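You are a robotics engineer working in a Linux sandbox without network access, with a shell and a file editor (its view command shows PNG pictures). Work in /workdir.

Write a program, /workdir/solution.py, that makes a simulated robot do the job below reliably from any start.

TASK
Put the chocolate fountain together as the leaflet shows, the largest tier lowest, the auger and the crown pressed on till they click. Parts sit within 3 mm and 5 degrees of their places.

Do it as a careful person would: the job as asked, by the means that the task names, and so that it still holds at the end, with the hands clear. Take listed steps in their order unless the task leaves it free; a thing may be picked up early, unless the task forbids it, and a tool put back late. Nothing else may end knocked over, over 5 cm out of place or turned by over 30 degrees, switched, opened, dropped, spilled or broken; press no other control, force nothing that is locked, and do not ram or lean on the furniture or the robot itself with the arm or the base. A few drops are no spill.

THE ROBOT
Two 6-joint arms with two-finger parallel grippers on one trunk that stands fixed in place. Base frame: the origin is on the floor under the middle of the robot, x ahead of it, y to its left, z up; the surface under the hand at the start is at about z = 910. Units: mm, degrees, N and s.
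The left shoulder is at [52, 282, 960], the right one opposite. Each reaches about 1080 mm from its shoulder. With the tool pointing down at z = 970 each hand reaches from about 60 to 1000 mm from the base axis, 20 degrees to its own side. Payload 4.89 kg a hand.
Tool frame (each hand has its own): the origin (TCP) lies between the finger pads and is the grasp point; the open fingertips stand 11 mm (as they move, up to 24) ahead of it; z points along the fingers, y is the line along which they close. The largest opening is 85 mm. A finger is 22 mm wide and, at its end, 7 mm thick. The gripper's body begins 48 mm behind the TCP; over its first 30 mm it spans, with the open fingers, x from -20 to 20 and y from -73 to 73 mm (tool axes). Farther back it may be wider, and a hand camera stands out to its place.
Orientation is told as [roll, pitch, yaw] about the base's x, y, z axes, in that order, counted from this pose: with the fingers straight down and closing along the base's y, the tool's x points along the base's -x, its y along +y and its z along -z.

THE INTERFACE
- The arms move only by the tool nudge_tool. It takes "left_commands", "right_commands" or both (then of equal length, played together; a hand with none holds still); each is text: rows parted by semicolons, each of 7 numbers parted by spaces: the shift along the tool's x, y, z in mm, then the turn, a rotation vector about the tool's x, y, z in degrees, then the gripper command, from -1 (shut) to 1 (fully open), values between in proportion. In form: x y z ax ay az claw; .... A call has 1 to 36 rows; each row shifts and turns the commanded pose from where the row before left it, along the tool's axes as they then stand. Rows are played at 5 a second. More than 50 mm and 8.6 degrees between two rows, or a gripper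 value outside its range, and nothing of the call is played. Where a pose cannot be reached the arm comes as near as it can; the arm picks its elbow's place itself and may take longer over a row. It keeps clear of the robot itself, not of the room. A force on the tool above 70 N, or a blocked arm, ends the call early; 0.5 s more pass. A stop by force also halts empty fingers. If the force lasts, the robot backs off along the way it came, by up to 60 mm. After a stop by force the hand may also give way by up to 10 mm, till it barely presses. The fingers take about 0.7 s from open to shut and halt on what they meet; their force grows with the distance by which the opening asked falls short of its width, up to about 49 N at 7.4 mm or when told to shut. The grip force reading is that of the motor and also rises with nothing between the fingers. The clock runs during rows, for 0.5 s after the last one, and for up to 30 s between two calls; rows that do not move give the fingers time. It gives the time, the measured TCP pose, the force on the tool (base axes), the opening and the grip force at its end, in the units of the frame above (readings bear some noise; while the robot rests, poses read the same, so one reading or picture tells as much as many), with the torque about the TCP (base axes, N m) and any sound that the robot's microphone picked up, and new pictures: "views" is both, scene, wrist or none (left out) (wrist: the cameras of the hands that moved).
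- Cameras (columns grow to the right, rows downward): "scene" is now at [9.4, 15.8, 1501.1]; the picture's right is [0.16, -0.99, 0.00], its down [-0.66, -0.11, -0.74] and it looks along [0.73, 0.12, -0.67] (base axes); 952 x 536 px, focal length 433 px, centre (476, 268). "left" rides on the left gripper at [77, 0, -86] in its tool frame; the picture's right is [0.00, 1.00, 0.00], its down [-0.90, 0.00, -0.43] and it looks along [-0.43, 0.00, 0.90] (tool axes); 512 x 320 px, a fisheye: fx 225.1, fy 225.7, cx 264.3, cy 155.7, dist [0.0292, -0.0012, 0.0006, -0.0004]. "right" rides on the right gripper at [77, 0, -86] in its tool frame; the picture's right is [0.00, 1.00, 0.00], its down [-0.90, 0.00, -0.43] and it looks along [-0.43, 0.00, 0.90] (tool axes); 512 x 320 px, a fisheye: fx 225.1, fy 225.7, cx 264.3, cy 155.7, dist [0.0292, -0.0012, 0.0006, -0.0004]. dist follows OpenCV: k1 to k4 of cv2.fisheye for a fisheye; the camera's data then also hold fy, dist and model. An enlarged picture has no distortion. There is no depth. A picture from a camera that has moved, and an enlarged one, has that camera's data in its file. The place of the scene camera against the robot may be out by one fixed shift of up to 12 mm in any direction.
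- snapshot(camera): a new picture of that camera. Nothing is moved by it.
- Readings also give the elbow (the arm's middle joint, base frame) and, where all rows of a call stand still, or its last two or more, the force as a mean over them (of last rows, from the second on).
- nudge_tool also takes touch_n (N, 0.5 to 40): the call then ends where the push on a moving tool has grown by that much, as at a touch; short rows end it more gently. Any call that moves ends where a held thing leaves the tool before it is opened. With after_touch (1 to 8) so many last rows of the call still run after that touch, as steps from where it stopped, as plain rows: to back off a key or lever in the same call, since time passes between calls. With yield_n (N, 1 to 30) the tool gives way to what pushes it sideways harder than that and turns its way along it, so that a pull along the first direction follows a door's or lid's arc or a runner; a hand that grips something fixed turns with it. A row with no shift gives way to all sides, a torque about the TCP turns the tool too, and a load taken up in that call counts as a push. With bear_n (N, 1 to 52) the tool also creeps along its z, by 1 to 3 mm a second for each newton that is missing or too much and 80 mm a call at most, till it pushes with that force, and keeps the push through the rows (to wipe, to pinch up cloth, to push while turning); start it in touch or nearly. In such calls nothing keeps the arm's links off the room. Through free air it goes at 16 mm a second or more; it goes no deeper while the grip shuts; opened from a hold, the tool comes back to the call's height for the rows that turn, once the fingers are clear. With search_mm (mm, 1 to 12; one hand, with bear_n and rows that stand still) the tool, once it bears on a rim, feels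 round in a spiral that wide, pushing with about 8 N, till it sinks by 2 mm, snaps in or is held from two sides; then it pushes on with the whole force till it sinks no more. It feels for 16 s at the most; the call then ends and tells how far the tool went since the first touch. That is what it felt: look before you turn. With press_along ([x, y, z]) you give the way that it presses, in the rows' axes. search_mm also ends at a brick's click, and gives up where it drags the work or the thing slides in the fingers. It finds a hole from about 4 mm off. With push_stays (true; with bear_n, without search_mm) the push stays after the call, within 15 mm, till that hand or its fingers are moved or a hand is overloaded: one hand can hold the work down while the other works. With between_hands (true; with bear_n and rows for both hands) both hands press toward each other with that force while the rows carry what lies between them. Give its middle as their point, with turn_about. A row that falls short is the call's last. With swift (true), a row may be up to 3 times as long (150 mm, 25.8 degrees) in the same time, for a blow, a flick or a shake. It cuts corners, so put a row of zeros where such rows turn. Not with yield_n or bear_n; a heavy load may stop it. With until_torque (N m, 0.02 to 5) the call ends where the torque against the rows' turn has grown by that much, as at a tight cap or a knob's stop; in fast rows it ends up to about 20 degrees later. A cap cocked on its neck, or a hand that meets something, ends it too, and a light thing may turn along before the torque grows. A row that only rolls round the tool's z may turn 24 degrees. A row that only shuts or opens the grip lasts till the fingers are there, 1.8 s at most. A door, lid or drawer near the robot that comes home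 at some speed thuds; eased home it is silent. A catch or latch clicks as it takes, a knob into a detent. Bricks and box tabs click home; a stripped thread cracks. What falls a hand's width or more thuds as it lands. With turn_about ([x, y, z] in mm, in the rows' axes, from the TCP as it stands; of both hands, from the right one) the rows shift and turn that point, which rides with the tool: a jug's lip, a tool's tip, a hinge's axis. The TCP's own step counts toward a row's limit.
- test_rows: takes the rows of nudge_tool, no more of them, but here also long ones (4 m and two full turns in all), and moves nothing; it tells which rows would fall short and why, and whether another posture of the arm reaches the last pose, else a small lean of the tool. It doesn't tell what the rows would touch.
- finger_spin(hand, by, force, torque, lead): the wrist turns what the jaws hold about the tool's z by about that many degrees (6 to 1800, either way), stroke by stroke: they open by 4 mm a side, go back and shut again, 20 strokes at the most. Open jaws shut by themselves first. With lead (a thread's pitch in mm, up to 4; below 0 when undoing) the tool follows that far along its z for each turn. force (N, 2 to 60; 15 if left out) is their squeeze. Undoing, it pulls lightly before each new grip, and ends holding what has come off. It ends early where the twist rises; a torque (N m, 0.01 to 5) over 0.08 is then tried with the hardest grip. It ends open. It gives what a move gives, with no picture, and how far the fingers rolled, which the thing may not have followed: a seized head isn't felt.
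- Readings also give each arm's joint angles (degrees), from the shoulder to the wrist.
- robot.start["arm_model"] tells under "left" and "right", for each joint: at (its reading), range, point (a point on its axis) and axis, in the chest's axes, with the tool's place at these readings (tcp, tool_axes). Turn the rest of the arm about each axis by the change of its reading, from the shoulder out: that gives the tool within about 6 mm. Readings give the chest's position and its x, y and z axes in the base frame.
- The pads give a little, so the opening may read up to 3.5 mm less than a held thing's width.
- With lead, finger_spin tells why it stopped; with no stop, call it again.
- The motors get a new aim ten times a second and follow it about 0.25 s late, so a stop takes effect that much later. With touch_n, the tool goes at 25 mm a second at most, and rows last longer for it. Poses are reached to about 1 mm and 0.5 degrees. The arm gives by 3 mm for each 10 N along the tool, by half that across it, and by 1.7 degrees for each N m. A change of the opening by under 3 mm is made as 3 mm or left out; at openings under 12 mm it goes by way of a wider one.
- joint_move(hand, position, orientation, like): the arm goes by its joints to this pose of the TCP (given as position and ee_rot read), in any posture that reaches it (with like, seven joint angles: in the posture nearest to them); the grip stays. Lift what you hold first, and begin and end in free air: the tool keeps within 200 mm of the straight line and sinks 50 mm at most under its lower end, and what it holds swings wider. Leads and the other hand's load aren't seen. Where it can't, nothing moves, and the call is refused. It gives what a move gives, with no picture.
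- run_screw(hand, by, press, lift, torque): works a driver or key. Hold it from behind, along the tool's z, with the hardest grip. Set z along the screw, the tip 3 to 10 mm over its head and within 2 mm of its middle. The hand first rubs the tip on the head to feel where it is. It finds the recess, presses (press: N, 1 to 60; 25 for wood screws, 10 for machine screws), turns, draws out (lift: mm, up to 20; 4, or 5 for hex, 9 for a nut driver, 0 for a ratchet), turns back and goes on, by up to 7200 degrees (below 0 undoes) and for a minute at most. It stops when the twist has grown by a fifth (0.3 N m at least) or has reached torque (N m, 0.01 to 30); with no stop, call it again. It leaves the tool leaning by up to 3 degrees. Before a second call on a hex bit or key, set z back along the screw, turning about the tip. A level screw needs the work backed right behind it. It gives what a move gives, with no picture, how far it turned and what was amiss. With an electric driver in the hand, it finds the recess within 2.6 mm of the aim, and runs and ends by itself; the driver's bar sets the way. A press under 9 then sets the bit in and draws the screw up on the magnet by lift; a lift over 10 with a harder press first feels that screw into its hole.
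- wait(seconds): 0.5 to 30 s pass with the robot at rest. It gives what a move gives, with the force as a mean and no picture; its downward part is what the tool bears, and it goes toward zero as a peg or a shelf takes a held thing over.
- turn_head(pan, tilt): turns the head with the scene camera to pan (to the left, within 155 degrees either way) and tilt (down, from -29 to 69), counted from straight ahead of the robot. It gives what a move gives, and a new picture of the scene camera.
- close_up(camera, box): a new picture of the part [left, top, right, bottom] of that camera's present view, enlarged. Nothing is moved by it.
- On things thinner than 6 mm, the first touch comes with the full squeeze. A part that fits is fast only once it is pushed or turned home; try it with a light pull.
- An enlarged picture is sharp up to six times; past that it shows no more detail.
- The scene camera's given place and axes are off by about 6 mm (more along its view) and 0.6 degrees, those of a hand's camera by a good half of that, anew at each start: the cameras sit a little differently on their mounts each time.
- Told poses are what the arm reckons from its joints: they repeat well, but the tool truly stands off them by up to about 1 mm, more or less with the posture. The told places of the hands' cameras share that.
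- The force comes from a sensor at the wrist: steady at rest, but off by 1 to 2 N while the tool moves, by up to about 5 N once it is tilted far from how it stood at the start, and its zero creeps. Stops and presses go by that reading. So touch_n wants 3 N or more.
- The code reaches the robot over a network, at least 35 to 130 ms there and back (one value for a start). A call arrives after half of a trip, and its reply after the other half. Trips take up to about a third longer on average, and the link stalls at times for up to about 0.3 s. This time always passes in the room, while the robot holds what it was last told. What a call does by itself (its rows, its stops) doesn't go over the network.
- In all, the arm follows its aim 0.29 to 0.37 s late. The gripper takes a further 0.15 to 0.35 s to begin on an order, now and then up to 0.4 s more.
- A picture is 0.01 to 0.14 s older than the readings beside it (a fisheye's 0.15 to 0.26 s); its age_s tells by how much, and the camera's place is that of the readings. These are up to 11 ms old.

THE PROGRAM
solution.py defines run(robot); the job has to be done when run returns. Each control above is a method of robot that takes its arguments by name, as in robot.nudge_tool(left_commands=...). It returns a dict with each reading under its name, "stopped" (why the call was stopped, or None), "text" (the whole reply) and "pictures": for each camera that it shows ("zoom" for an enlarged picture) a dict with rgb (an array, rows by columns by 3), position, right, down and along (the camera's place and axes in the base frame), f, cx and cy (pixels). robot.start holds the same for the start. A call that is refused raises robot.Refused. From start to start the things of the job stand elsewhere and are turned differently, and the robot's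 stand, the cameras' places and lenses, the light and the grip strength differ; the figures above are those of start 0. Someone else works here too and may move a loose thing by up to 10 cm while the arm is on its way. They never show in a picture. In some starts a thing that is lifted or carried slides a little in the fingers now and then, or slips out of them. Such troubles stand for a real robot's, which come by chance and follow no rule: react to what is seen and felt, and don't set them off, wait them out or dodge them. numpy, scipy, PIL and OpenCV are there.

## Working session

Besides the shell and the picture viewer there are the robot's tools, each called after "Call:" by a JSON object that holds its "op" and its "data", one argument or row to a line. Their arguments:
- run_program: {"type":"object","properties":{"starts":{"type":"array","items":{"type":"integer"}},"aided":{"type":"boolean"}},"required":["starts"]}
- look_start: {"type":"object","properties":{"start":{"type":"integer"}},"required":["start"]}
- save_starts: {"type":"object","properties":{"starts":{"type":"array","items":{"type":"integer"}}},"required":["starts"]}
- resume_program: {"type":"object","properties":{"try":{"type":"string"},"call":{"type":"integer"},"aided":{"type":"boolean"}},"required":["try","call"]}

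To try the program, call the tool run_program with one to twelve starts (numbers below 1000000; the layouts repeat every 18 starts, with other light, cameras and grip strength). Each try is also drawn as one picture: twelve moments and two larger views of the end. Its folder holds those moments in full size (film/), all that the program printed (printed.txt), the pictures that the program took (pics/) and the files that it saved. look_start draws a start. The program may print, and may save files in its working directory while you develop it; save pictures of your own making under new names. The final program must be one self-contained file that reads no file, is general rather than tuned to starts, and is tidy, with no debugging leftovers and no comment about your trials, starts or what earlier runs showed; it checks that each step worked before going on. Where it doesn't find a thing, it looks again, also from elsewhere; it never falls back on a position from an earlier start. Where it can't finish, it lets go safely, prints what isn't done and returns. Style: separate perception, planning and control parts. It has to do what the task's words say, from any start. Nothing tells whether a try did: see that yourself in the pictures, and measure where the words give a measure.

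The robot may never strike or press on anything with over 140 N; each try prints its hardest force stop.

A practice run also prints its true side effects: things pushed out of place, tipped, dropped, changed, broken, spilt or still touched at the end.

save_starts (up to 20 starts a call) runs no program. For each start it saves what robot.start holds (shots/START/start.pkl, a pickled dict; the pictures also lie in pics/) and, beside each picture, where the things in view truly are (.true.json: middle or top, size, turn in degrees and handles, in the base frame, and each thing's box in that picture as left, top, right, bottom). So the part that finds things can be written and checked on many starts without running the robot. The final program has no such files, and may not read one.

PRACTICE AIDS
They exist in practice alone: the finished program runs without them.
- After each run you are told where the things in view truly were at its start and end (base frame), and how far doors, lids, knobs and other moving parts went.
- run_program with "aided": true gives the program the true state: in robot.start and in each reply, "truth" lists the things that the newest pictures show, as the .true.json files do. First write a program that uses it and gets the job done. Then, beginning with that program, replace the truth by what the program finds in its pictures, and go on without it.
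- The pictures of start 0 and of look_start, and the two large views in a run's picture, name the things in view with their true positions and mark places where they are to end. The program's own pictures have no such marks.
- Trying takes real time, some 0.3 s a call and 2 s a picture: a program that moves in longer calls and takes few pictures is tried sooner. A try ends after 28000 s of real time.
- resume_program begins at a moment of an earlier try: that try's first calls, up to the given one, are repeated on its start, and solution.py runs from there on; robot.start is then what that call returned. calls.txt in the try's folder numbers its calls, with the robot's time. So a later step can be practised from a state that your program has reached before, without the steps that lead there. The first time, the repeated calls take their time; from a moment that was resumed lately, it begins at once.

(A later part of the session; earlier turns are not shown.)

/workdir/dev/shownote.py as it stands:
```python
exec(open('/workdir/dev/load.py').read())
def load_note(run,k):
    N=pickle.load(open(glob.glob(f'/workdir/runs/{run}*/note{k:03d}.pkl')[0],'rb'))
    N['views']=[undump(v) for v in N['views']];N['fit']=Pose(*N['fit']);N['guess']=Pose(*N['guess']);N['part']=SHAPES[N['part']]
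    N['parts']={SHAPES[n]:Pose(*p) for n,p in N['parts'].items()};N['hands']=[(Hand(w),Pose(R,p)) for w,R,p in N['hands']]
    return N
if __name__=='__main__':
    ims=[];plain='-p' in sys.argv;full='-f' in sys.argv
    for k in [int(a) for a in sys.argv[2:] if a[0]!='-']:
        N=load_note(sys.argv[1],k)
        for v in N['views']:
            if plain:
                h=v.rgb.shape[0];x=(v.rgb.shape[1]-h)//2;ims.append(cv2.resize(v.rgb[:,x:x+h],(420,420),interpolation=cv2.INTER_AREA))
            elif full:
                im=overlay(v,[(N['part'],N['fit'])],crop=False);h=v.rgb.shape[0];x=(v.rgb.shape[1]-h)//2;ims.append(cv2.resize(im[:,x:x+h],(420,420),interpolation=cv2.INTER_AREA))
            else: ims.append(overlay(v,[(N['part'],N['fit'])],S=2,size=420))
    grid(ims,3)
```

```bash
cd /workdir && cat src/40_plan.py
```

```text
# =============================================================================
# Planning: the leaflet's steps and the ways to hold each part
# =============================================================================

@dataclass(frozen=True)
class Band:
    """A round stretch of a part for the pads: its width, the lowest height that they may reach,
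    the angles between the fingers and the part's axis that suit it, and how far short of that
    axis the pads' middle may stay while the part is put on, each best first."""
    width: float
    low: float
    leans: tuple
    asides: tuple = (0,)


@dataclass(frozen=True)
class Press:
    """How a tight part is pressed home: first in the grip, with a force that the grip can bear,
    then with the shut fingertips on the face that lies at a height over the part's foot."""
    in_grip: float
    face: float
    clicks: bool


@dataclass(frozen=True)
class Step:
    """One step of the leaflet. Heights are those of the part's foot over the counter:
    `entry` where it first meets the fountain, `seat` where it is home. `band` is the grip for
    putting it on, `turning_bands` are further grips for turning it upright first."""
    part: Shape
    mate: Shape
    entry: float
    seat: float
    band: Band
    press: Press = None
    turning_bands: tuple = ()

    @property
    def stop(self):
        """The greatest height at which the part may come to rest when it is lowered gently."""
        return self.seat + (7.5 if self.press else 5.0)


STEPS = (
    Step(BOWL, BASE, 100, 70, Band(24.2, 5.2, (0, 10))),
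    Step(AUGER, BOWL, 100, 88, Band(22.4, 116, (0, 20, 35, 45), (0, 7, 9)), Press(48, 174, True),
         turning_bands=(Band(22.4, 70, (90, 110, 70)), Band(22.4, 100, (90, 70)), Band(22.4, 130, (90, 70, 50)),
                        Band(22.4, 40, (90, 110)), Band(22.4, 16, (90, 110, 130)))),
    Step(TOWER, AUGER, 262, 74, Band(30.4, 145, (0, 20, 35, 45)),
         turning_bands=(Band(43.8, 25, (90, 110)), Band(43.8, 2, (90, 110, 125)), Band(30.4, 145, (90,)))),
    Step(LARGE_TIER, TOWER, 262, 130.3, Band(46.8, 19, (48,))),
    Step(MEDIUM_TIER, TOWER, 262, 165.7, Band(42.4, 19, (48,))),
    Step(SMALL_TIER, TOWER, 262, 200.4, Band(38.0, 19, (0, 25, 45))),
    Step(GUIDE, TOWER, 262, 247, Band(30.0, 4, (0, 20, 45)), Press(0, 18, False),
         turning_bands=(Band(30.0, 1, (0, 25, 45, 55, 90)), Band(30.0, -16, (135,)), Band(30.0, -7, (180,)))),
    Step(CROWN, SMALL_TIER, 265, 242, Band(54.0, 16, (0, 20, 35)), Press(20, 26.3, True),
         turning_bands=(Band(54.0, 22, (45, 55, 80)), Band(37.2, 0, (80, 100)), Band(37.2, -8, (135, 180)))),
)
HOVER_GAP = 10.0
FINGER_PLAY = 16.0
PLAIN_GRIP = [(0, 0, FINGER_PLAY)]
SHALLOW_GRIPS = [(aside, 0, FINGER_PLAY) for aside in (0, 4, 7)]
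ALL_GRIPS = list(itertools.product((0, 4, 7), (0, -12, 12, -19, 19, -26, 26), (FINGER_PLAY, 9)))
MAX_LEAN = 62.0
STAND_OFF = 70.0
LIFT = 35.0


def hand_axes(yaw=0.0, lean=0.0):
    """Tool axes with the fingers leaning from straight down toward the heading `yaw`."""
    return turn([0, 0, yaw]) @ turn([0, -lean, 0]) @ FINGERS_DOWN


def grip_on(band, yaw, lean, aside=0.0):
    """The tool's pose in a part's frame, with the part's axis across the ends of the pads."""
    axes, angle = hand_axes(yaw, lean), np.radians(lean)
    height = band.low + PAD_HALF_WIDTH * (abs(np.cos(angle)) + abs(np.sin(angle)))
    pads = turn([0, 0, yaw]) @ [-aside * np.sign(lean), 0.0, height]
    return Pose(axes, pads - (fingertip_reach(band.width) - PAD_HALF_WIDTH) * axes[:, 2])


def backed(pose, distance):
    return pose.moved(-distance * pose.axis)


def viewing_pose(target, distance, yaw=0.0, slant=15.0):
    """Tool pose whose camera sees the target, clear of the fingers, `slant` off the vertical."""
    axes = hand_axes(yaw, slant - 15.0)
    sight = hand_axes(yaw, slant)[:, 2]
    return Pose(axes, np.asarray(target, float) - distance * sight - axes @ CAMERA_ON_TOOL)


def parked_pose(side):
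    return Pose(hand_axes(), np.array([430.0, 470.0 * SIDE_SIGN[side], 1290.0]))


def calibration_poses(side):
    target = np.array([660.0, 230.0 * SIDE_SIGN[side], COUNTER_Z])
    looks = (0, 40), (-65, 12), (0, 5), (65, 12), (-25 * SIDE_SIGN[side], 35)
    return target, [viewing_pose(target, 420.0, yaw, slant) for yaw, slant in looks]


def way_between(side, start, end):
    """The straight way as a function of its share, turning the wrist the way round that it can.

    Also returns the way's length and its turn.
    """
    tip = rotvec_of(swing(start.axis, end.axis))
    roll = rotvec_of((turn(tip) @ start.R).T @ end.R)[2]
    roll += 360 * round((Posture(side, end).roll - Posture(side, start).roll - roll) / 360)

    def pose_at(share):
        return Pose(turn(tip * share) @ start.R @ turn([0, 0, roll * share]), start.p + (end.p - start.p) * share)

    return pose_at, np.linalg.norm(end.p - start.p), np.hypot(np.linalg.norm(tip), roll)


def between(side, start, end, step):
    """Poses along the straight way, at most `step` mm apart, easing in and out if it is long."""
    pose_at, length, angle = way_between(side, start, end)
    rows = max(length / step, angle / min(8.0, step / 4 + 1))
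    speeds = np.ones(max(int(np.ceil(rows)), 1))
    if step > 8 and rows > 1:
        speeds = np.concatenate([[0.35, 0.7], speeds[2:], [0.7, 0.35]])
    return [pose_at(share) for share in np.cumsum(speeds) / speeds.sum()]


# =============================================================================
# Planning: room to move
# =============================================================================

@dataclass(frozen=True)
class Load:
    """A part in a hand, with its pose in the tool's frame and its width between the pads."""
    part: Shape
    in_hand: Pose
    width: float


@dataclass(frozen=True, eq=False)
class Pick:
    """A planned grip, the opening with which the hand comes, and where the tool is to put the
    part down (None: on the fountain)."""
    side: str
    band: Band
    tool: Pose
    opening: float
    put_down: Pose = None


class World:
    """What is known of the counter: the poses of the board, the scale, the vessels behind the board
    and each part, which parts are in place, and at which tool poses a grip has failed."""

    studs = (rod('peg', 12, 20), [70.0, -30.0, 0.0]), (rod('socket', 14, 14), [70.0, 60.0, 0.0])
    clutter_top = COUNTER_Z + 125.0

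    def __init__(self, board, scale, vessels, parts):
        self.board, self.scale, self.vessels, self.parts, self.seated = board, scale, vessels, parts, [BASE]
        self.failed_grips = []
        base = parts[BASE].p
        leaflet = itertools.product(np.arange(-110, 110, 12), (-105, -140, -200), np.arange(0, 275, 12))
        self.fixtures = [stud.skin + board(place) for stud, place in self.studs] + [base + list(leaflet)]
        self.fixtures += [pose(shape.skin) for shape, pose in vessels.items()]

    def on_axis(self, height):
        """The upright pose on the fountain's axis at a height over the counter."""
        return Pose.along([*self.parts[BASE].p[:2], COUNTER_Z + height])

    def off_axis(self, point):
        return float(np.linalg.norm((point - self.parts[BASE].p)[:2]))

    def is_on_fountain(self, step, pose, highest):
        """Whether a pose is upright on the fountain's axis, between the step's seat and a height."""
        return self.off_axis(pose.p) < 4 and pose.tilt < 5 and step.seat - 4 < pose.p[2] - COUNTER_Z < highest

    def move_fountain(self, shift):
        for part in self.seated:
            self.parts[part] = self.parts[part].moved(shift * [1, 1, 0])

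    def seat(self, step):
        pose = self.parts[step.part]
        self.parts[step.part] = correction(pose, self.on_axis(step.seat)) @ pose
        self.seated.append(step.part)

    def stands_on_board(self, pose):
        return pose.tilt < 1.5 and self.floor(pose.p, -3.0) == BOARD_Z and abs(pose.p[2] - BOARD_Z) < 13

    def floor(self, points, margin=0.0):
        over = [np.all(np.abs(slab.inverse()(points)[..., :2]) < half + margin, axis=-1)
                for slab, half in ((self.board, BOARD_HALF), (self.scale, SCALE_HALF + 2))]
        return np.select(over, [BOARD_Z, SCALE_Z], COUNTER_Z)

    def intrusion(self, points):
        """How deep points lie in the space behind the board, where other things stand."""
        behind = self.board.inverse()(points)[:, 0] - BOARD_HALF[0] - 25
        return np.maximum(np.minimum(behind, self.clutter_top - points[:, 2]), 0)

    def harm_of_fall(self, points):
        """How bad it would be to lose a part at these points: high up, over the fountain or off the board."""
        local = self.board.inverse()(points)
        over_fountain = np.linalg.norm((points - self.parts[BASE].p)[..., :2], axis=-1) < 150
        height, off_board = np.clip(local[..., 2] - 50, 0, 150), np.clip(np.abs(local[..., 0]) - 55, 0, 60)
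        return height / 25 + 6 * over_fountain + off_board / 8

    def cloud(self, without=()):
        skins = [pose(part.skin) for part, pose in self.parts.items() if part not in without]
        return np.vstack(skins + self.fixtures)


def clearance(side, tool, hand, cloud, load=None):
    """How near the arm, its hand and its load come to a cloud of points, up to 40 mm."""
    local = tool.inverse()(cloud)
    near = local[np.all((local > [-95, -120, -285]) & (local < [140, 120, 65]), axis=1)]
    gaps = [40.0, Posture(side, tool).distance(cloud[::7]).min(), hand.distance(near).min(initial=40.0)]
    if load:
        local = load.in_hand.inverse()(local)
        near = local[np.linalg.norm(local - load.part.height / 2 * UP, axis=1) < load.part.bulk_radius + 40]
        gaps.append(load.part.distance(near).min(initial=40.0))
    return min(gaps)


def strain(side, tool):
    """A cost for how awkwardly the arm stands; infinite if it cannot stand so."""
    posture = Posture(side, tool)
    lean = angle_between(tool.axis, -UP)
    if not posture.possible or lean > MAX_LEAN or posture.joints[3:, 2].min() < COUNTER_Z + 100:
        return np.inf
    return max(posture.stretch - 750, 350 - posture.stretch, 0) / 25 + (posture.roll / 110) ** 2 + (lean / 60) ** 2


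def crowding(gap):
    return np.inf if gap < 4 else (max(22 - gap, 0) / 8) ** 2


def cheapest(options, further_cost):
    """Of (cost, option) pairs, the one that costs least with its further cost added; (inf, None) if none will do."""
    best, least = None, np.inf
    for cost, option in sorted(options, key=lambda pair: pair[0]):
        if cost >= least:
            break
        cost += further_cost(option)
        if cost < least:
            best, least = option, cost
    return least, best


def waypoints(side, start, goal):
    """Poses beside and above the straight way, of which a route can be made."""
    straight = way_between(side, start, goal)[0]
    low, high = sorted((start.p[2], goal.p[2]))
    heights = np.concatenate([np.linspace(low, high, int((high - low) / 60) + 2), high + np.array([30, 70, 120, 180])])
    stations = [(share, share) for share in (0, 0.25, 0.5, 0.65, 0.8, 1)] + [(0, 0.5), (0, 1), (1, 0)]
    asides = (0, 0), (-55, 0), (-115, 0), (55, 0), (-25, 55), (-25, -55)
    return [Pose(straight(turned).R, np.array([*(straight(share).p[:2] + aside), height]))
            for share, turned in stations for aside in asides for height in heights]


def leg_costs(world, poses, load):
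    """What it costs to go from each pose to each other: length and turn, and for a load the harm of a fall."""
    places = np.array([load.part.middle(pose @ load.in_hand) if load else pose.p for pose in poses])
    axes = np.array([pose.R.ravel() for pose in poses])
    costs = cdist(places, places) + 50 * cdist(axes, axes)
    if load:
        lowest = np.array([load.part.depth_below_middle((pose @ load.in_hand).axis) for pose in poses])
        places = places - lowest[:, None] * UP
        shares = np.linspace(0.1, 0.9, 5)[:, None, None, None]
        costs *= 1 + world.harm_of_fall(places * shares + places[:, None] * (1 - shares)).mean(0)
    return costs + 40


def plan_route(world, side, start, goal, opening, load=None):
    """The corners of the cheapest way found that keeps clear of everything, or None."""
    hand, cloud = Hand(opening), world.cloud(without=[load and load.part])
    poses = [start, goal] + waypoints(side, start, goal)

    def gaps(tool):
        """The room to all that is known, to the counter, and to the space where other things may stand."""
        if not Posture(side, tool).possible:
            return np.full(3, -np.inf)
        points = tool(hand.corners)
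        if load:
            points = np.vstack([points, (tool @ load.in_hand)(load.part.skin[::9])])
        headroom, intrusion = (points[:, 2] - world.floor(points, 10.0)).min(), world.intrusion(points).max()
        return np.array([clearance(side, tool, hand, cloud, load), headroom, -0.3 * intrusion if intrusion else 40.0])

    @functools.cache
    def gaps_at(index):
        return gaps(poses[index])

    @functools.cache
    def free(first, second, margin):
        pose_at, length, angle = way_between(side, poses[first], poses[second])
        shares = np.linspace(0, 1, int(length / 20 + angle / 8) + 3)[1:-1]
        gains = 0.15 * length * shares[:, None] - 2
        needs = np.minimum(margin, np.minimum(gaps_at(first) + gains, gaps_at(second) + gains[::-1]))
        scattered = np.argsort((np.arange(len(shares)) * 0.618 + 0.3) % 1)
        return all((gaps(pose_at(shares[k])) >= needs[k]).all() for k in scattered)

    for margin in (22.0, 8.0):
        costs = leg_costs(world, poses, load)
        for _ in range(700):
            before = dijkstra(costs, indices=0, return_predecessors=True)[1]
            if before[1] < 0:
                break
            route = [1]
            while route[0] != 0:
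                route.insert(0, before[route[0]])
            tight = [index for index in route[1:-1] if gaps_at(index).min() < margin + 2]
            costs[tight] = 0
            blocked = None if tight else next((leg for leg in zip(route, route[1:]) if not free(*leg, margin)), None)
            if blocked:
                costs[blocked] = 0
            elif not tight:
                return [poses[index] for index in route[1:]]
    return None


# =============================================================================
# Planning: grips
# =============================================================================

def grips_at(world, part, pose, side, bands, variants):
    """The grips on a part that an arm can reach above the part's support, as (cost, Pick).

    Each variant says how far the pads stay short of the part's axis, how far the hand is rolled
    about that axis, and how much wider than the part it opens.
    """
    frame = Pose.along(pose.p, pose.axis)
    heading = np.degrees(np.arctan2(pose.axis[1], pose.axis[0])) if pose.tilt > 3 else 0.0
    yaws = heading + np.arange(0, 360, 180 if 40 < pose.tilt < 140 else 15)
    lowest, options = part.bottom(pose), []
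    for (order, band), (aside, roll, play) in itertools.product(enumerate(bands), variants):
        corners = np.vstack([Hand(band.width).corners, Hand(band.width + play).corners])
        for (rank, size), yaw in itertools.product(enumerate(band.leans), yaws):
            for lean in {size, -size}:
                tool = frame @ grip_on(band, yaw + roll, lean, aside)
                points = tool(corners)
                headroom = points[:, 2] - np.maximum(world.floor(points, 2.0), lowest)
                if headroom.min() < 2.0:
                    continue
                cost = strain(side, tool) + 0.5 * strain(side, backed(tool, STAND_OFF)) + 0.8 * rank + 0.3 * order
                cost += crowding(headroom[corners[:, 2] < -60].min()) / 3 + world.intrusion(points).mean() / 6
                cost += aside / 6 + 3 * abs(tool.R[2, 1]) + abs(roll) / 20 + (FINGER_PLAY - play) / 4
                cost += 3 * sum(same_pose(tool, failed, 6, 5) for failed in world.failed_grips)
                options.append((cost, Pick(side, band, tool, band.width + play)))
    return options


def grip_crowding(cloud, pick):
    hand = Hand(pick.opening)
    stations = (0, hand), (STAND_OFF / 2, hand), (STAND_OFF, hand), (STAND_OFF, Hand(MAX_OPENING))
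    return crowding(min(clearance(pick.side, backed(pick.tool, back), hand, cloud) for back, hand in stations))


def poses_over(target, in_hand):
    """Tool poses that bring a part held so to the target, turned every way about the target's axis."""
    return [target @ Pose(turn([0, 0, yaw]), np.zeros(3)) @ in_hand.inverse() for yaw in range(0, 360, 15)]


def plan_insertion(world, step, in_hand):
    """(cost, pose) of the right tool holding the part just over its entry into the fountain."""
    drop = (step.entry + HOVER_GAP - step.seat) * UP
    cloud, hand = world.cloud(without=[BASE] + [s.part for s in STEPS[:STEPS.index(step) + 1]]), Hand(step.band.width)
    options = [(strain('right', tool) + strain('right', tool.moved(-drop)) + 3 * abs(tool.R[1, 0]), tool)
               for tool in poses_over(world.on_axis(step.entry + HOVER_GAP), in_hand)]
    return cheapest(options, lambda tool: crowding(clearance('right', tool.moved(-drop), hand, cloud)))


def plan_direct_pick(world, step, pose):
    """(cost, Pick) of the grip with which the right hand takes the part from a pose straight to the fountain."""
    cloud = world.cloud(without=[step.part])

    def further_cost(pick):
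        cost = grip_crowding(cloud, pick)
        return cost + plan_insertion(world, step, pick.tool.inverse() @ pose)[0] / 4 if cost < np.inf else cost

    variants = [(aside, 0, FINGER_PLAY) for aside in step.band.asides]
    return cheapest(grips_at(world, step.part, pose, 'right', [step.band], variants), further_cost)


def free_places(world, part, tilt):
    """(cost, pose) for the places on the board where the part could be put down at a tilt."""
    cloud, places = world.cloud(without=[part]), []
    for x, y, heading in itertools.product((-40, 0, 40), range(-215, 41, 50), range(0, 360, 30) if tilt else [0]):
        rotation = turn([0, 0, heading]) @ turn([0, tilt, 0])
        pose = resting(part, rotation, world.board([x, y, 0]), BOARD_Z)
        to_edge = (BOARD_HALF - np.abs(world.board.inverse()([pose.p, part.middle(pose)])[:, :2])).min()
        near = cloud[np.linalg.norm(cloud - part.middle(pose), axis=1) < part.bulk_radius + 35]
        places.append((crowding(min(part.distance(pose.inverse()(near)).min(initial=35), to_edge - 8) - 10), pose))
    return [(cost, pose) for cost, pose in places if cost < np.inf]


def plan_put_down(world, side, load, places, drop=3.0):
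    """(cost, pose) of the tool that lays the load on one of the places, given as (cost, pose).

    Where the hand would meet the board first, it may let go from up to `drop` higher.
    """
    cloud, hand = world.cloud(without=[load.part]), Hand(min(load.width + FINGER_PLAY, MAX_OPENING))
    options = []
    for cost, place in places:
        for tool in poses_over(place, load.in_hand):
            rise = max(BOARD_Z + 1 - tool(hand.corners)[:, 2].min(), 0)
            if abs(tool.R[2, 1]) < 0.14 and rise <= drop:
                tool = tool.moved(rise * UP)
                options.append((cost + rise + strain(side, tool) + 0.5 * strain(side, backed(tool, STAND_OFF)), tool))
    return cheapest(options, lambda tool: crowding(clearance(side, tool, hand, cloud)))


def plan_set_aside(world, side, load, tilt):
    """The tool's pose for getting rid of a load that is now held at a tilt, or None."""
    part = load.part
    for drop, rest in itertools.product((3.0, 25.0), (0, part.lying_tilt or 0, tilt)):
        tool = plan_put_down(world, side, load, free_places(world, part, rest), drop)[1]
        if tool:
            return tool
    return None


def onward_cost(world, step, pose):
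    """What it costs to go on with the part from a pose: to the fountain, or to standing it upright."""
    cost = plan_direct_pick(world, step, pose)[0]
    if cost < np.inf or pose.tilt < 1:
        return cost
    cloud = world.cloud(without=[step.part])
    picks = [(cost, pick) for side in SIDE_SIGN
             for cost, pick in grips_at(world, step.part, pose, side, (step.band, *step.turning_bands), SHALLOW_GRIPS)
             if angle_between(pick.tool.axis, -pose.axis) < MAX_LEAN]
    return 10 + cheapest(picks, lambda pick: grip_crowding(cloud, pick))[0]


def plan_pick(world, step):
    """The grip that brings the part on best: straight to the fountain if that can be done, else to a place
    on the board from where it can go on, else to any free place there. None if there is no such grip."""
    part, pose = step.part, world.parts[step.part]
    direct = plan_direct_pick(world, step, pose)[1]
    if direct:
        return direct
    cloud, bands = world.cloud(without=[part]), (step.band, *step.turning_bands)
    variants = ALL_GRIPS if 40 < pose.tilt < 140 else PLAIN_GRIP
    picks = [(cost + grip_crowding(cloud, pick), pick) for side in SIDE_SIGN
             for cost, pick in grips_at(world, part, pose, side, bands, variants) if cost < np.inf]
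    present = round(pose.tilt / 90) * 90
    for tilt, onward in ((0, True), (part.lying_tilt, True), (part.lying_tilt, False), (present, False)):
        places = free_places(world, part, tilt) if tilt is not None else []
        if onward:
            places = [(cost + onward_cost(world, step, place), place) for cost, place in places]
        places = sorted((pair for pair in places if pair[0] < np.inf), key=lambda pair: pair[0])[:30]

        @functools.cache
        def put_down(pick):
            return plan_put_down(world, pick.side, Load(part, pick.tool.inverse() @ pose, pick.band.width), places)

        pick = cheapest(picks, lambda pick: put_down(pick)[0])[1]
        if pick:
            return replace(pick, put_down=put_down(pick)[1])
    return None


def plan_fingertip_press(world, height):
    """The right tool's pose with its shut fingertips on the fountain's axis at a height, or None."""
    cloud, hand, tips = world.cloud(without=[s.part for s in STEPS]), Hand(0), world.on_axis(height).p
    poses = [backed(Pose(hand_axes(yaw, lean), tips), fingertip_reach(0))
             for yaw in range(0, 360, 15) for lean in (0, 12)]
    options = [(strain('right', pose) + angle_between(pose.axis, -UP), pose) for pose in poses]
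    return cheapest(options, lambda pose: crowding(clearance('right', pose, hand, cloud)))[1]


def plan_view(world, side, target, looks):
    """(cost, pose) of the tool for a look at the target, of looks (distance, yaw, slant) given best first."""
    cloud, hand = world.cloud(), Hand(MAX_OPENING)
    poses = [viewing_pose(target, *look) for look in looks]
    options = [(strain(side, pose) / 4 + rank / 4, pose) for rank, pose in enumerate(poses)
               if not world.intrusion(pose(hand.corners)).any()]
    return cheapest(options, lambda pose: crowding(clearance(side, pose, hand, cloud) - 15))
```

```bash
cd /workdir && cat src/50_control.py src/60_look.py
```

```text
# =============================================================================
# Control
# =============================================================================

class Mishap(Exception):
    """Something went wrong that a fresh look and another try may mend."""


class Slip(Mishap):
    """The held part has left the fingers."""


class Link:
    """Passes calls to the robot, keeps the newest readings and counts the clicks that it hears."""

    def __init__(self, robot):
        self.robot = robot
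        self.reading = robot.start
        self.clicks = 0

    def call(self, name, **arguments):
        try:
            reply = getattr(self.robot, name)(**arguments)
        except self.robot.Refused as refusal:
            raise Mishap(f'the robot refused {name}: {refusal}') from refusal
        self.clicks += any(sound in str(reply.get('heard')) for sound in ('snap', 'click'))
        if 'left_position' in reply and 'right_position' in reply:
            self.reading = reply
        return reply


class Arm:
    """One arm with its gripper. Moves are reckoned from the measured pose."""

    give = np.array([0.2, 0.2, 0.42])  # mm for each N, in the tool's axes

    def __init__(self, link, side):
        self.link, self.side = link, side
        self.claw = 1.0
        self.load = None

    def read(self, name):
        return self.link.reading[f'{self.side}_{name}']

    @property
    def pose(self):
        turned = Rotation.from_euler('xyz', self.read('ee_rot'), degrees=True).as_matrix()
        return Pose(turned @ FINGERS_DOWN, np.array(self.read('position'), float))

    @property
    def width(self):
        return float(self.read('width'))

    @property
    def force(self):
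        return np.array(self.read('force'), float)

    @property
    def load_pose(self):
        return self.pose @ self.load.in_hand

    def load_seen_at(self, pose):
        self.load = replace(self.load, in_hand=self.pose.inverse() @ pose)

    def play(self, steps, **options):
        """Play steps (shift and turn in the tool's axes); returns the last reply."""
        for first in range(0, len(steps), 36):
            rows = ';'.join(' '.join(f'{v:.3f}' for v in (*step, self.claw)) for step in steps[first:first + 36])
            reply = self.link.call('nudge_tool', views='none', **{f'{self.side}_commands': rows}, **options)
            if self.load and (self.width < 6 or 'left the tool' in str(reply['stopped'])):
                raise Slip(f'the {self.load.part.name} slipped from the fingers')
            if reply['stopped']:
                break
        return reply

    def follow(self, poses, rest=2, **options):
        steps, here = [], self.pose
        for pose in poses:
            step = here.inverse() @ pose
            steps.append([*step.p, *rotvec_of(step.R)])
            here = pose
        return self.play(steps + [[0.0] * 6] * rest, **options)

    def move(self, target, step=40.0, rest=2, **options):
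        return self.follow(between(self.side, self.pose, target, step), rest, **options)

    def shift(self, offset, step=20.0, rest=2, **options):
        return self.move(self.pose.moved(offset), step, rest, **options)

    def travel(self, corners):
        legs = zip([self.pose] + corners, corners)
        return self.follow([pose for a, b in legs for pose in between(self.side, a, b, 40.0)], rest=3)

    def feel_way(self, offset, step, force=6.0):
        """Shift gently; tells whether the whole way was free."""
        return not self.shift(offset, step, rest=1, touch_n=force)['stopped']

    def press_down(self, force, **options):
        """Press straight down with a force, and ease off again."""
        before = self.force
        self.play([[0.0] * 6] * 12, bear_n=force, press_along=(self.pose.R.T @ -UP).tolist(), **options)
        say('pressed', self.pose.p, self.force, self.link.reading.get('heard'), self.link.reading['stopped'])  #dev
        self.ease_off(before)

    def press_slowly(self, force):
        """Let the push on the fingertips grow to a force, so slowly that what gives way is not thrown home."""
        before = self.force
        for _ in range(4):
            missing = force - (self.force - before)[2]
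            if missing < 2 or self.shift(-0.95 * self.give[2] * missing * UP, 2.0)['stopped']:
                break
        say('pressed slowly', self.pose.p, self.force, self.link.reading.get('heard'))  #dev
        self.ease_off(before)

    def ease_off(self, force_when_free):
        axes = self.pose.R
        self.shift(axes @ (self.give * (axes.T @ (self.force - force_when_free))), 4.0)
        say('eased', self.pose.p, self.force)  #dev

    def set_opening(self, width):
        self.claw = float(np.clip(2 * width / MAX_OPENING - 1, -1, 1))
        return self.play([[0.0] * 6] * 2)

    def open_wide(self):
        if self.claw < 1:
            self.set_opening(MAX_OPENING)


class Mover:
    """Moves the arms along ways that keep clear of what is known."""

    def __init__(self, arms, world):
        self.arms, self.world = arms, world

    def go(self, side, goal):
        arm = self.arms[side]
        if same_pose(arm.pose, goal, 2, 1):
            return
        route = plan_route(self.world, side, arm.pose, goal, arm.width, arm.load)
        if not route:
            raise Mishap(f'no free way for the {side} hand')
        stopped = arm.travel(route)['stopped']
        if stopped or np.linalg.norm(arm.pose.p - goal.p) > 6:
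            raise Mishap(f'the {side} hand did not get there ({stopped})')

    def park(self, side):
        self.go(side, parked_pose(side))


class Eyes:
    """Takes enlarged pictures and gives them their calibrated cameras."""

    def __init__(self, link, arms):
        self.link, self.arms = link, arms
        self.whole = {name: View(name, picture) for name, picture in link.reading['pictures'].items()}
        self.on_tool = {side: arm.pose.inverse() @ self.whole[side].told for side, arm in arms.items()}
        self.mounts = dict.fromkeys(self.whole, IDENTITY)

    def turn_head(self, pan, tilt):
        self.whole['scene'] = View('scene', self.link.call('turn_head', pan=pan, tilt=tilt)['pictures']['scene'])

    def pixels_now(self, camera, points):
        view = self.whole[camera]
        told = view.told if camera == 'scene' else self.arms[camera].pose @ self.on_tool[camera]
        view.pose = told @ self.mounts[camera]
        return view.project(points)

    def picture(self, camera, low, high):
        box = [int(round(v)) for v in (*low, *high)]
        return self.link.call('close_up', camera=camera, box=box)['pictures']['zoom']

    def close_up(self, camera, points, margin=15.0):
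        """A view that holds the points with a margin in mm, or None if they are out of sight."""
        size = self.whole[camera].size
        around = np.reshape(points, (-1, 1, 3)) + margin * np.vstack([np.eye(3), -np.eye(3)])
        pixels = np.clip(self.pixels_now(camera, around.reshape(-1, 3)), 0, size)
        low, high = pixels.min(0), pixels.max(0)
        if min(high - low) < 8:
            return None
        half = np.maximum((high - low) / 2, size[1] / 12)
        middle = np.clip((low + high) / 2, half, size - half)
        return View(camera, self.picture(camera, middle - half, middle + half), self.mounts[camera])

    def close_ups(self, cameras, points, margin=15.0):
        return list(filter(None, (self.close_up(camera, points, margin) for camera in cameras)))

    def panorama(self, zoom=3.5):
        """One large view of the counter from the scene camera, joined from enlarged tiles."""
        points = np.array(list(itertools.product((340, 920), (-540, 560), (COUNTER_Z, COUNTER_Z + 190))))
        size = self.whole['scene'].size
        pixels = np.clip(self.pixels_now('scene', points), 0, size)
        low, high, tile = pixels.min(0), pixels.max(0), np.round(size / zoom)
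        counts = np.ceil((high - low) / (tile - 3)).astype(int)
        starts = [np.linspace(low[k], max(high[k] - tile[k], low[k]), counts[k]).round() for k in (0, 1)]
        corners = [np.minimum(corner, size - tile) for corner in itertools.product(*starts)]
        tiles = [self.picture('scene', corner, corner + tile) for corner in corners]
        return View('scene', join_tiles(tiles), self.mounts['scene'])


# =============================================================================
# Looking: keeping the knowledge of the counter true
# =============================================================================

CAMERAS = ('scene', 'left', 'right')
SEARCH_ORDER = (BOWL, AUGER, TOWER, LARGE_TIER, MEDIUM_TIER, SMALL_TIER, CROWN, GUIDE)


def first_survey(eyes, arms):
    """Calibrate the cameras from high above the counter, and find the board and the parts."""
    eyes.turn_head(0, 42)
    for side, arm in arms.items():
        arm.move(parked_pose(side), rest=0)
    views = []
    for side, arm in arms.items():
        target, poses = calibration_poses(side)
        for pose in poses:
            arm.move(pose, rest=3)
            views.append(eyes.close_up(side, target, 200))
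        arm.move(parked_pose(side))
    panorama = eyes.panorama()
    eyes.mounts = calibrate(views + [panorama])
    search = Search([panorama], views)
    board = search.board()
    base = search.standing(BASE, board, 0.0)
    if base.match < SEEN:
        base = Search([view for view in views if view.camera == 'right'], [panorama]).standing(BASE, board, 0.0)
    if base.match < SEEN - 0.08:
        raise Mishap('the base is not found')
    parts = {BASE: base.pose.moved((COUNTER_Z - base.pose.p[2]) * UP)}
    for part in SEARCH_ORDER:
        for pose in search.loose(part, board, parts)[:1]:
            parts[part] = pose
    say('survey', base.match, board.p, *[f'{part.name} {part.middle(pose).round()} t{pose.tilt:.0f}' for part, pose in parts.items()])  #dev
    return World(board, search.scale(board), search.vessels(board), parts)


class Lookout:
    """Measures parts from close by, and finds them again when they are not where they were."""

    def __init__(self, eyes, mover):
        self.eyes, self.mover = eyes, mover
        self.arms, self.world = mover.arms, mover.world
        self.shifts_at_fountain = {camera: np.zeros(3) for camera in CAMERAS}

    def covers(self, part):
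        """All that may hide some of a part."""
        hands = [(Hand(arm.width), arm.pose) for arm in self.arms.values()]
        links = [(Posture(side, arm.pose), IDENTITY) for side, arm in self.arms.items()]
        things = {**self.world.parts, **self.world.vessels}
        return hands + links + [(shape, pose) for shape, pose in things.items() if shape is not part]

    # --- loose parts ----------------------------------------------------------

    def confirm(self, part, guesses, side):
        """Fit a loose part again with a hand's camera close by; tells whether it is there."""
        views = self.eyes.close_ups((side, 'scene'), np.vstack([part.hull(guess) for guess in guesses]))
        covers = self.covers(part)
        fit = fit_resting(part, guesses, views, covers)
        note('confirm', part, guesses[0], fit, views)  #dev
        pose, match = fit.pose, fit.match
        if views and self.world.stands_on_board(pose):
            pose = part.slid(pose, BOARD_Z - pose.p[2])
            own = fit_in_view(part, pose, views[0], 0.1, covers)
            say('own', own.pose.p, own.match)  #dev
            if own.match > SEEN:
                sight = part.middle(own.pose) - views[0].pose.p
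                pose, match = own.pose.moved(sight / sight[2] * (BOARD_Z - own.pose.p[2])), max(match, own.match - 0.1)
                say('  ->', pose.p)  #dev
        unmoved = np.linalg.norm(fit.pose.p - guesses[0].p) < 2.5 and angle_between(pose.axis, guesses[0].axis) < 3
        there = match > SEEN + (-0.05 if unmoved else 0.05)
        if there:
            self.world.parts[part] = pose
        return there

    def inspect(self, part, guess):
        """Bring a hand's camera over a place; tells whether the part lies there."""
        looks = [(distance, yaw, slant)
                 for distance in (210, 270, 340) for slant in (15, 35, 50) for yaw in (0, 40, -40)]
        target = part.middle(guess) + 0.4 * part.height * guess.axis[2] * UP
        plans = {side: plan_view(self.world, side, target, looks) for side in SIDE_SIGN}
        side = min(plans, key=lambda side: plans[side][0] + 2 * (side == 'left'))
        if not plans[side][1]:
            return False
        self.mover.park(other(side))
        self.arms[side].open_wide()
        self.mover.go(side, plans[side][1])
        return self.confirm(part, part.lookalikes(guess), side)

    # --- at the fountain ------------------------------------------------------

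    def watch_fountain(self, step):
        """Bring the left hand's camera to the side of the fountain."""
        looks = [(distance, yaw, slant)
                 for slant in (68, 55, 42) for distance in (330, 400) for yaw in (-90, -70, -110)]
        pose = plan_view(self.world, 'left', self.world.on_axis(step.entry + step.part.height / 3).p, looks)[1]
        if pose:
            self.arms['left'].open_wide()
            self.mover.go('left', pose)

    def fountain_views(self, points, margin=15.0):
        views = self.eyes.close_ups(CAMERAS, points, margin)
        for view in views:
            view.pose = view.pose.moved(self.shifts_at_fountain[view.camera])
        return views

    def see(self, part, guesses):
        """The best fit of a part near some guesses at the fountain, in fresh pictures of all cameras."""
        views = self.fountain_views(np.vstack([part.hull(guess) for guess in guesses]))
        fit = fit_near(part, guesses, views, Doubt(2.5, 2.3, 3.0), self.covers(part))  #dev
        note('see', part, guesses[0], fit, views)  #dev
        return fit  #dev
        return fit_near(part, guesses, views, Doubt(2.5, 2.3, 3.0), self.covers(part))

    def held_guesses(self):
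        """Where the right hand's load is, or may have slid to."""
        arm = self.arms['right']
        slides = [np.zeros(3)] + [distance * way for distance in (5, 10) for way in (-UP, arm.pose.axis)]
        return [arm.load_pose.moved(slide) for slide in slides]

    def sight_on_fountain(self, step):
        """Measure the held part against the fountain, each camera being set by the mate that it sees."""
        arm, world = self.arms['right'], self.world
        world.parts[step.part] = arm.load_pose
        mate = world.parts[step.mate]
        around = step.mate.hull(mate)
        around[:, 2] = np.maximum(around[:, 2], around[:, 2].max() - 75)
        views = self.fountain_views(np.vstack([around, step.part.hull(arm.load_pose)]), 10.0)
        fit, shifts = agree_on(step.mate, mate, views, self.covers(step.mate))
        note('mate', step.mate, mate, fit, views)  #dev
        if fit.match < SEEN:
            raise Mishap('the fountain is not where it was')
        for view in views:
            view.pose = view.pose.moved(shifts.get(view.camera, 0))
            self.shifts_at_fountain[view.camera] += shifts.get(view.camera, 0)
        say('shifts', *self.shifts_at_fountain.values())  #dev
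        world.move_fountain(fit.pose.p - mate.p)
        held = fit_near(step.part, self.held_guesses(), views, Doubt(2.5, 2.5, 3.0), self.covers(step.part))
        note('held', step.part, arm.load_pose, held, views)  #dev
        if held.match < SEEN:
            raise Mishap(f'the {step.part.name} is not seen in the hand')
        arm.load_seen_at(held.pose)

    def see_on_fountain(self, step, heights):
        """Look for the part on the fountain's axis at some heights; tells whether it is there."""
        guesses = [pose for height in heights for pose in spun(step.part, self.world.on_axis(height))]
        guesses += [step.part.flipped(pose) for pose in guesses if step.part.tumbles]
        fit = self.see(step.part, guesses)
        if fit.match > SEEN:
            self.world.parts[step.part] = fit.pose
            say('on fountain', fit.pose.p - self.world.on_axis(step.seat).p)  #dev
        return fit.match > SEEN

    # --- after a mishap -------------------------------------------------------

    def refresh(self, search, without):
        """Bring the places of the fountain and of the loose parts but one up to date."""
        world = self.world
        lowest, height = (BOWL, STEPS[0].seat) if BOWL in world.seated else (BASE, 0.0)
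        fit = search.standing(lowest, world.board, height)
        foot = fit.pose.p + self.shifts_at_fountain['scene']
        say('fountain', foot - world.parts[lowest].p, fit.match)  #dev
        if fit.match > SEEN and world.off_axis(foot) > 4:
            world.move_fountain(foot - world.parts[lowest].p)
        for part in SEARCH_ORDER:
            if part is not without and part not in world.seated:
                old = world.parts.pop(part, None)
                stays = old and fit_part(part, old, search.views, Doubt(1.5, 1.0, 1.0), self.covers(part)).match > SEEN
                for pose in [old] if stays else search.loose(part, world.board, world.parts)[:1]:
                    world.parts[part] = pose
                    say('moved', part.name, part.middle(pose).round(), pose.tilt) if not stays else 0  #dev

    def views_from_above(self):
        """Views of the counter from both hands' cameras."""
        views = []
        for side in SIDE_SIGN:
            self.mover.park(other(side))
            target, poses = calibration_poses(side)
            self.mover.go(side, poses[2])
            views.append(self.eyes.close_up(side, target, 260))
            self.mover.park(side)
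        return views

    def find_again(self, step):
        """Survey the counter anew, above all for this step's part."""
        world, part = self.world, step.part
        last = world.parts.pop(part, None)
        search = Search([self.eyes.panorama()])
        self.refresh(search, part)
        if last and world.off_axis(last.p) < 100:
            self.watch_fountain(step)
            if self.see_on_fountain(step, np.arange(step.seat, step.entry + 5, 5.0)):
                return
        for thorough in (False, True):
            if thorough:
                search = Search([*self.views_from_above(), self.eyes.panorama()])
            places = search.loose(part, world.board, world.parts)
            say('places', [part.middle(pose).round() for pose in places])  #dev
            for pose in places[:3]:
                world.parts[part] = pose
                if self.inspect(part, pose):
                    return
                del world.parts[part]
        raise Mishap(f'the {part.name} is not found')
```

```bash
cd /workdir && cat src/70_job.py; cat dev/h4.py dev/sub.py
```

```text
# =============================================================================
# Handling the parts
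# =============================================================================

class Handler:
    """Takes parts, puts them down and puts them on the fountain, checking each move as it goes."""

    def __init__(self, mover, lookout):
        self.mover, self.lookout = mover, lookout
        self.arms, self.world = mover.arms, mover.world

    def stand_before(self, pick):
        self.mover.park(other(pick.side))
        self.arms[pick.side].open_wide()
        self.mover.go(pick.side, backed(pick.tool, STAND_OFF))

    def approach(self, step):
        """Bring a hand before the part and measure it from there, else from above. Returns the grip to take."""
        part = step.part
        for _ in range(3):
            pick, planned = plan_pick(self.world, step), self.world.parts[part]
            if not pick:
                raise Mishap(f'no grip found for the {part.name}')
            self.stand_before(pick)
            guesses = part.lookalikes(planned) if part.tumbles else [planned]
            if not (self.lookout.confirm(part, guesses, pick.side) or self.lookout.inspect(part, planned)):
                break
            found = self.world.parts[part]
            if np.linalg.norm(found.p - planned.p) < 5 and angle_between(found.axis, planned.axis) < 4:
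                self.stand_before(pick)
                return replace(pick, tool=correction(planned, found) @ pick.tool)
        raise Mishap(f'the {part.name} is not where it was')

    def take(self, step, pick):
        arm, part, pose = self.arms[pick.side], step.part, self.world.parts[step.part]
        arm.set_opening(pick.opening)
        arm.move(backed(pick.tool, 45), 20.0, rest=1)
        for back, pace in ((10, 5.0), (0, 2.5)):
            if not arm.feel_way(backed(pick.tool, back).p - arm.pose.p, pace):
                self.world.failed_grips.append(pick.tool)
                raise Mishap(f'the fingers met something on the way to the {part.name}')
        arm.set_opening(0)
        say('gripped', pick.side, arm.width, arm.read('grasp_force'), arm.force, arm.pose.p - pick.tool.p)  #dev
        if not -4.0 < arm.width - pick.band.width < 2.0:
            arm.set_opening(pick.opening)
            raise Mishap(f'the grip on the {part.name} is not as planned')
        arm.load = Load(part, arm.pose.inverse() @ pose, pick.band.width)
        threaded = self.world.off_axis(part.middle(pose)) < 30
        lift = max(COUNTER_Z + step.entry + 2 * HOVER_GAP - part.bottom(pose), 5.0) if threaded else LIFT
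        closing = arm.pose.R[:, 1]
        way = unit(UP - closing[2] * closing) if pose.tilt > 40 else UP
        if arm.shift(lift * way, 8.0, rest=1)['stopped']:
            raise Mishap(f'the {part.name} did not come up')

    def let_go(self, side):
        arm = self.arms[side]
        load, self.world.parts[arm.load.part], arm.load = arm.load, arm.load_pose, None
        arm.set_opening(load.width + FINGER_PLAY)
        arm.move(backed(arm.pose, STAND_OFF), 15.0)

    def put_down(self, side, tool):
        arm = self.arms[side]
        self.mover.go(side, tool.moved(30 * UP))
        if arm.feel_way(-20 * UP, 4.0):
            arm.feel_way(-16 * UP, 1.2, force=4.0)
        say('put down', arm.load_pose.p, arm.force)  #dev
        self.let_go(side)

    def fetch(self, step):
        """Get the part into the right hand, turning it on the board first where that is needed."""
        part, pose = step.part, self.world.parts.get(step.part)
        plain = pose and pose.tilt < 5 and (self.world.floor(pose.p) == BOARD_Z or self.world.off_axis(pose.p) < 30)
        if not plain and not (pose and self.lookout.inspect(part, pose)):
            raise Mishap(f'the {part.name} is not where it seemed to be')
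        for _ in range(5):
            pick = self.approach(step)
            self.take(step, pick)
            if not pick.put_down:
                return
            self.put_down(pick.side, pick.put_down)
        raise Mishap(f'the {part.name} could not be turned upright')

    def line_up(self, step):
        """Bring the held part just over the fountain, on its axis."""
        arm = self.arms['right']
        hover = plan_insertion(self.world, step, arm.load.in_hand)[1]
        if not hover:
            raise Mishap(f'the {step.part.name} cannot be brought over the fountain')
        self.mover.go('right', hover.moved(15 * UP))
        self.lookout.watch_fountain(step)
        for _ in range(4):
            self.lookout.sight_on_fountain(step)
            held, wanted = arm.load_pose, self.world.on_axis(step.entry + HOVER_GAP)
            arm.move(correction(held, wanted) @ arm.pose, 6.0, rest=3)
            say('corrected', wanted.p - held.p, held.tilt, 'left', wanted.p - arm.load_pose.p, arm.load_pose.tilt)  #dev
            if self.world.off_axis(held.p) < 3 and held.tilt < 1.2:
                return
        raise Mishap(f'the {step.part.name} could not be lined up')

    def descend(self, step):
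        """Lower the held part along the fountain's axis till it touches; returns its height."""
        arm = self.arms['right']
        for height, pace in ((step.entry - 22, 2.0), (step.seat + 18, 4.0), (step.seat - 4, 1.5)):
            goal = self.world.on_axis(max(height, step.seat - 4)).p
            if arm.load_pose.p[2] > goal[2] + 1 and not arm.feel_way(goal - arm.load_pose.p, pace):
                break
        say('lowered', arm.load_pose.p - self.world.on_axis(0).p, arm.force)  #dev
        return arm.load_pose.p[2] - COUNTER_Z

    def insert(self, step):
        """Lower the held part to its seat. Where it stops short, see whether it has slid, else feel for the way on."""
        arm, world = self.arms['right'], self.world
        for _ in range(6):
            if self.descend(step) < step.stop:
                return
            expected = arm.load_pose
            fit = self.lookout.see(step.part, self.lookout.held_guesses())
            if fit.match < SEEN:
                break
            arm.load_seen_at(fit.pose)
            if world.is_on_fountain(step, fit.pose, step.stop):
                return
            if np.linalg.norm(fit.pose.p - expected.p) > 2.5 or fit.pose.tilt > 2:
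                arm.move(correction(fit.pose, world.on_axis(fit.pose.p[2] - COUNTER_Z + 3)) @ arm.pose, 3.0)
            else:
                arm.press_down(10, search_mm=3)
        raise Mishap(f'the {step.part.name} does not go on')

    def press_with_fingertips(self, step):
        arm, face = self.arms['right'], self.world.parts[step.part].at(step.press.face)
        tool = plan_fingertip_press(self.world, face[2] - COUNTER_Z)
        if not tool:
            raise Mishap(f'the {step.part.name} cannot be reached for pressing')
        self.mover.go('right', tool.moved(40 * UP))
        arm.set_opening(0)
        if arm.feel_way(tool.p + 8 * UP - arm.pose.p, 5.0) and arm.feel_way(-14 * UP, 1.5):
            raise Mishap(f'the fingertips did not meet the {step.part.name}')
        say('touched', arm.pose.p - tool.p)  #dev
        if arm.pose.p[2] > tool.p[2] + 4:
            raise Mishap(f'the {step.part.name} stands higher than it looks')
        arm.press_slowly(50)
        arm.shift(30 * UP, rest=1)
        arm.set_opening(MAX_OPENING)
        arm.shift(30 * UP)

    def empty_hand(self, side, step):
        """Set down what a hand still holds, and draw it back from whatever it may be near."""
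        arm, world = self.arms[side], self.world
        if not arm.load:
            if np.linalg.norm(arm.pose.p - parked_pose(side).p) > 10:
                arm.move(backed(arm.pose, 40), 15.0)
            return
        part, held = arm.load.part, arm.load_pose
        threaded = world.off_axis(held.p) < 10 and held.p[2] - COUNTER_Z < step.entry - 7
        if not threaded and arm.width > 6:
            arm.shift(15 * UP, 8.0)
            self.mover.park(other(side))
            tool = plan_set_aside(world, side, arm.load, held.tilt)
            if tool:
                return self.put_down(side, tool)
            arm.feel_way((BOARD_Z - part.middle(held)[2] - 20) * UP, 4.0)
        self.let_go(side)

    def clear_hands(self, step):
        for side in SIDE_SIGN:
            try:
                self.empty_hand(side, step)
            except Slip:
                self.let_go(side)
        for side in SIDE_SIGN:
            self.mover.park(side)


# =============================================================================
# The job
# =============================================================================

ATTEMPTS = 8


class Job:
    """Does the leaflet's steps, and begins a step anew where something goes wrong."""

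    def __init__(self, link, arms, eyes, world):
        self.link, self.arms, self.world = link, arms, world
        mover = Mover(arms, world)
        self.lookout = Lookout(eyes, mover)
        self.handler = Handler(mover, self.lookout)
        self.clicks_before = 0

    def put_on(self, step):
        self.handler.fetch(step)
        self.handler.line_up(step)
        self.clicks_before = self.link.clicks
        self.handler.insert(step)
        if step.press and step.press.in_grip:
            self.arms['right'].press_down(step.press.in_grip)
        self.handler.let_go('right')

    def is_home(self, step, pressed):
        """Whether the part was seen at its seat, and a tight one has clicked or was pressed."""
        pose = self.world.parts[step.part]
        if not step.press:
            return self.world.is_on_fountain(step, pose, step.stop)
        fast = self.link.clicks > self.clicks_before if step.press.clicks else pressed
        return fast and self.world.is_on_fountain(step, pose, step.seat + 2.8)

    def finish(self, step):
        """See that the part is in its place, and press it home if it is a tight one."""
        world = self.world
        self.lookout.watch_fountain(step)
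        for presses in range(3):
            heights = {round(step.seat), round(world.parts[step.part].p[2] - COUNTER_Z)}
            if not self.lookout.see_on_fountain(step, heights):
                break
            if self.is_home(step, presses > 0):
                return world.seat(step)
            if not (step.press and presses < 2 and world.is_on_fountain(step, world.parts[step.part], step.entry - 2)):
                break
            self.handler.press_with_fingertips(step)
        raise Mishap(f'the {step.part.name} is not home')

    def complete(self, step):
        for attempt in range(ATTEMPTS):
            try:
                if attempt:
                    self.handler.clear_hands(step)
                    self.lookout.find_again(step)
                pose = self.world.parts.get(step.part)
                if not (pose and self.world.is_on_fountain(step, pose, step.entry - 2 if step.press else step.stop)):
                    self.put_on(step)
                return self.finish(step)
            except Mishap as mishap:
                print(f'{step.part.name}, attempt {attempt + 1}: {mishap}')
                if isinstance(mishap, Slip):
                    self.handler.let_go(next(side for side, arm in self.arms.items() if arm.load))
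        raise Mishap(f'the {step.part.name} could not be put on')

    def assemble(self):
        try:
            for step in STEPS:
                say('==', step.part.name)  #dev
                self.complete(step)
            print('The fountain is put together.')
        except Mishap as mishap:
            missing = ', '.join(step.part.name for step in STEPS if step.part not in self.world.seated)
            print(f'Not done: {mishap}. Not in place: {missing}.')
        try:
            self.handler.clear_hands(step)
        except Mishap as mishap:
            print(f'The hands could not be parked: {mishap}.')


def run(robot):
    link = Link(robot)
    arms = {side: Arm(link, side) for side in SIDE_SIGN}
    eyes = Eyes(link, arms)
    try:
        world = first_survey(eyes, arms)
    except Mishap as mishap:
        print(f'Nothing is done: {mishap}.')
        return
    _JOB[0] = (link, arms, world)  #dev
    Job(link, arms, eyes, world).assemble()
exec(open('/workdir/dev/shownote.py').read().split("if __name__")[0])
def spine(side,tool):
    j=Posture(side,tool).joints
    big=np.vstack([np.linspace(a,b,8) for a,b in zip(j[1:],j[2:])])
    hand=tool([[0,0,-200],[0,0,-160],[0,0,-120],[0,0,-80],[0,0,-40],[50,0,-95]])
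    return np.vstack([big,hand])
def gap(l,r): return cdist(spine('left',l),spine('right',r)).min()
def P(p,e): return Pose(Rotation.from_euler('xyz',e,degrees=True).as_matrix()@FINGERS_DOWN,np.array(p))
L=P([529.8,-90.9,1363.2],[-.1,-52.6,-90]);R=P([529.1,-273.2,1299.6],[.3,44.6,90.3])
print('fail',gap(L,R),gap(L,R.moved(50*UP)),gap(L,R.moved(-150*UP)))
out=[]
for f in sorted(glob.glob('runs/028*/note*.pkl')+glob.glob('runs/026*/note*.pkl')+glob.glob('runs/034*/note*.pkl')):
    N=pickle.load(open(f,'rb'));l,r=[Pose(R,p) for w,R,p in N['hands']]
    if N['tag']=='held':
        st=[s for s in STEPS if s.part.name==N['part']][0];g=min(gap(l,r.moved(-d*UP)) for d in np.linspace(0,st.entry+25-st.seat,4))
    elif N['tag']=='confirm':
        g=min(gap(l,r),gap(l,backed(r,-70)),gap(backed(l,-70) if l.p[2]<1250 else l,r))
    else: g=gap(l,r)
    out.append((g,f[5:],N['tag'],N['part'],l.p.round(),r.p.round()))
out.sort(key=lambda o:o[0])
for t in ('held','confirm','see'):
    o=[o for o in out if o[2]==t];print(t,len(o),np.percentile([x[0] for x in o],[0,1,5,25,50]))
    for x in o[:7]: print('  %.0f'%x[0],*x[1:])
def sub(f,a,b):
    s=open('/workdir/src/'+f).read()
    assert s.count(a)==1,(f,a,s.count(a))
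    open('/workdir/src/'+f,'w').write(s.replace(a,b))
```

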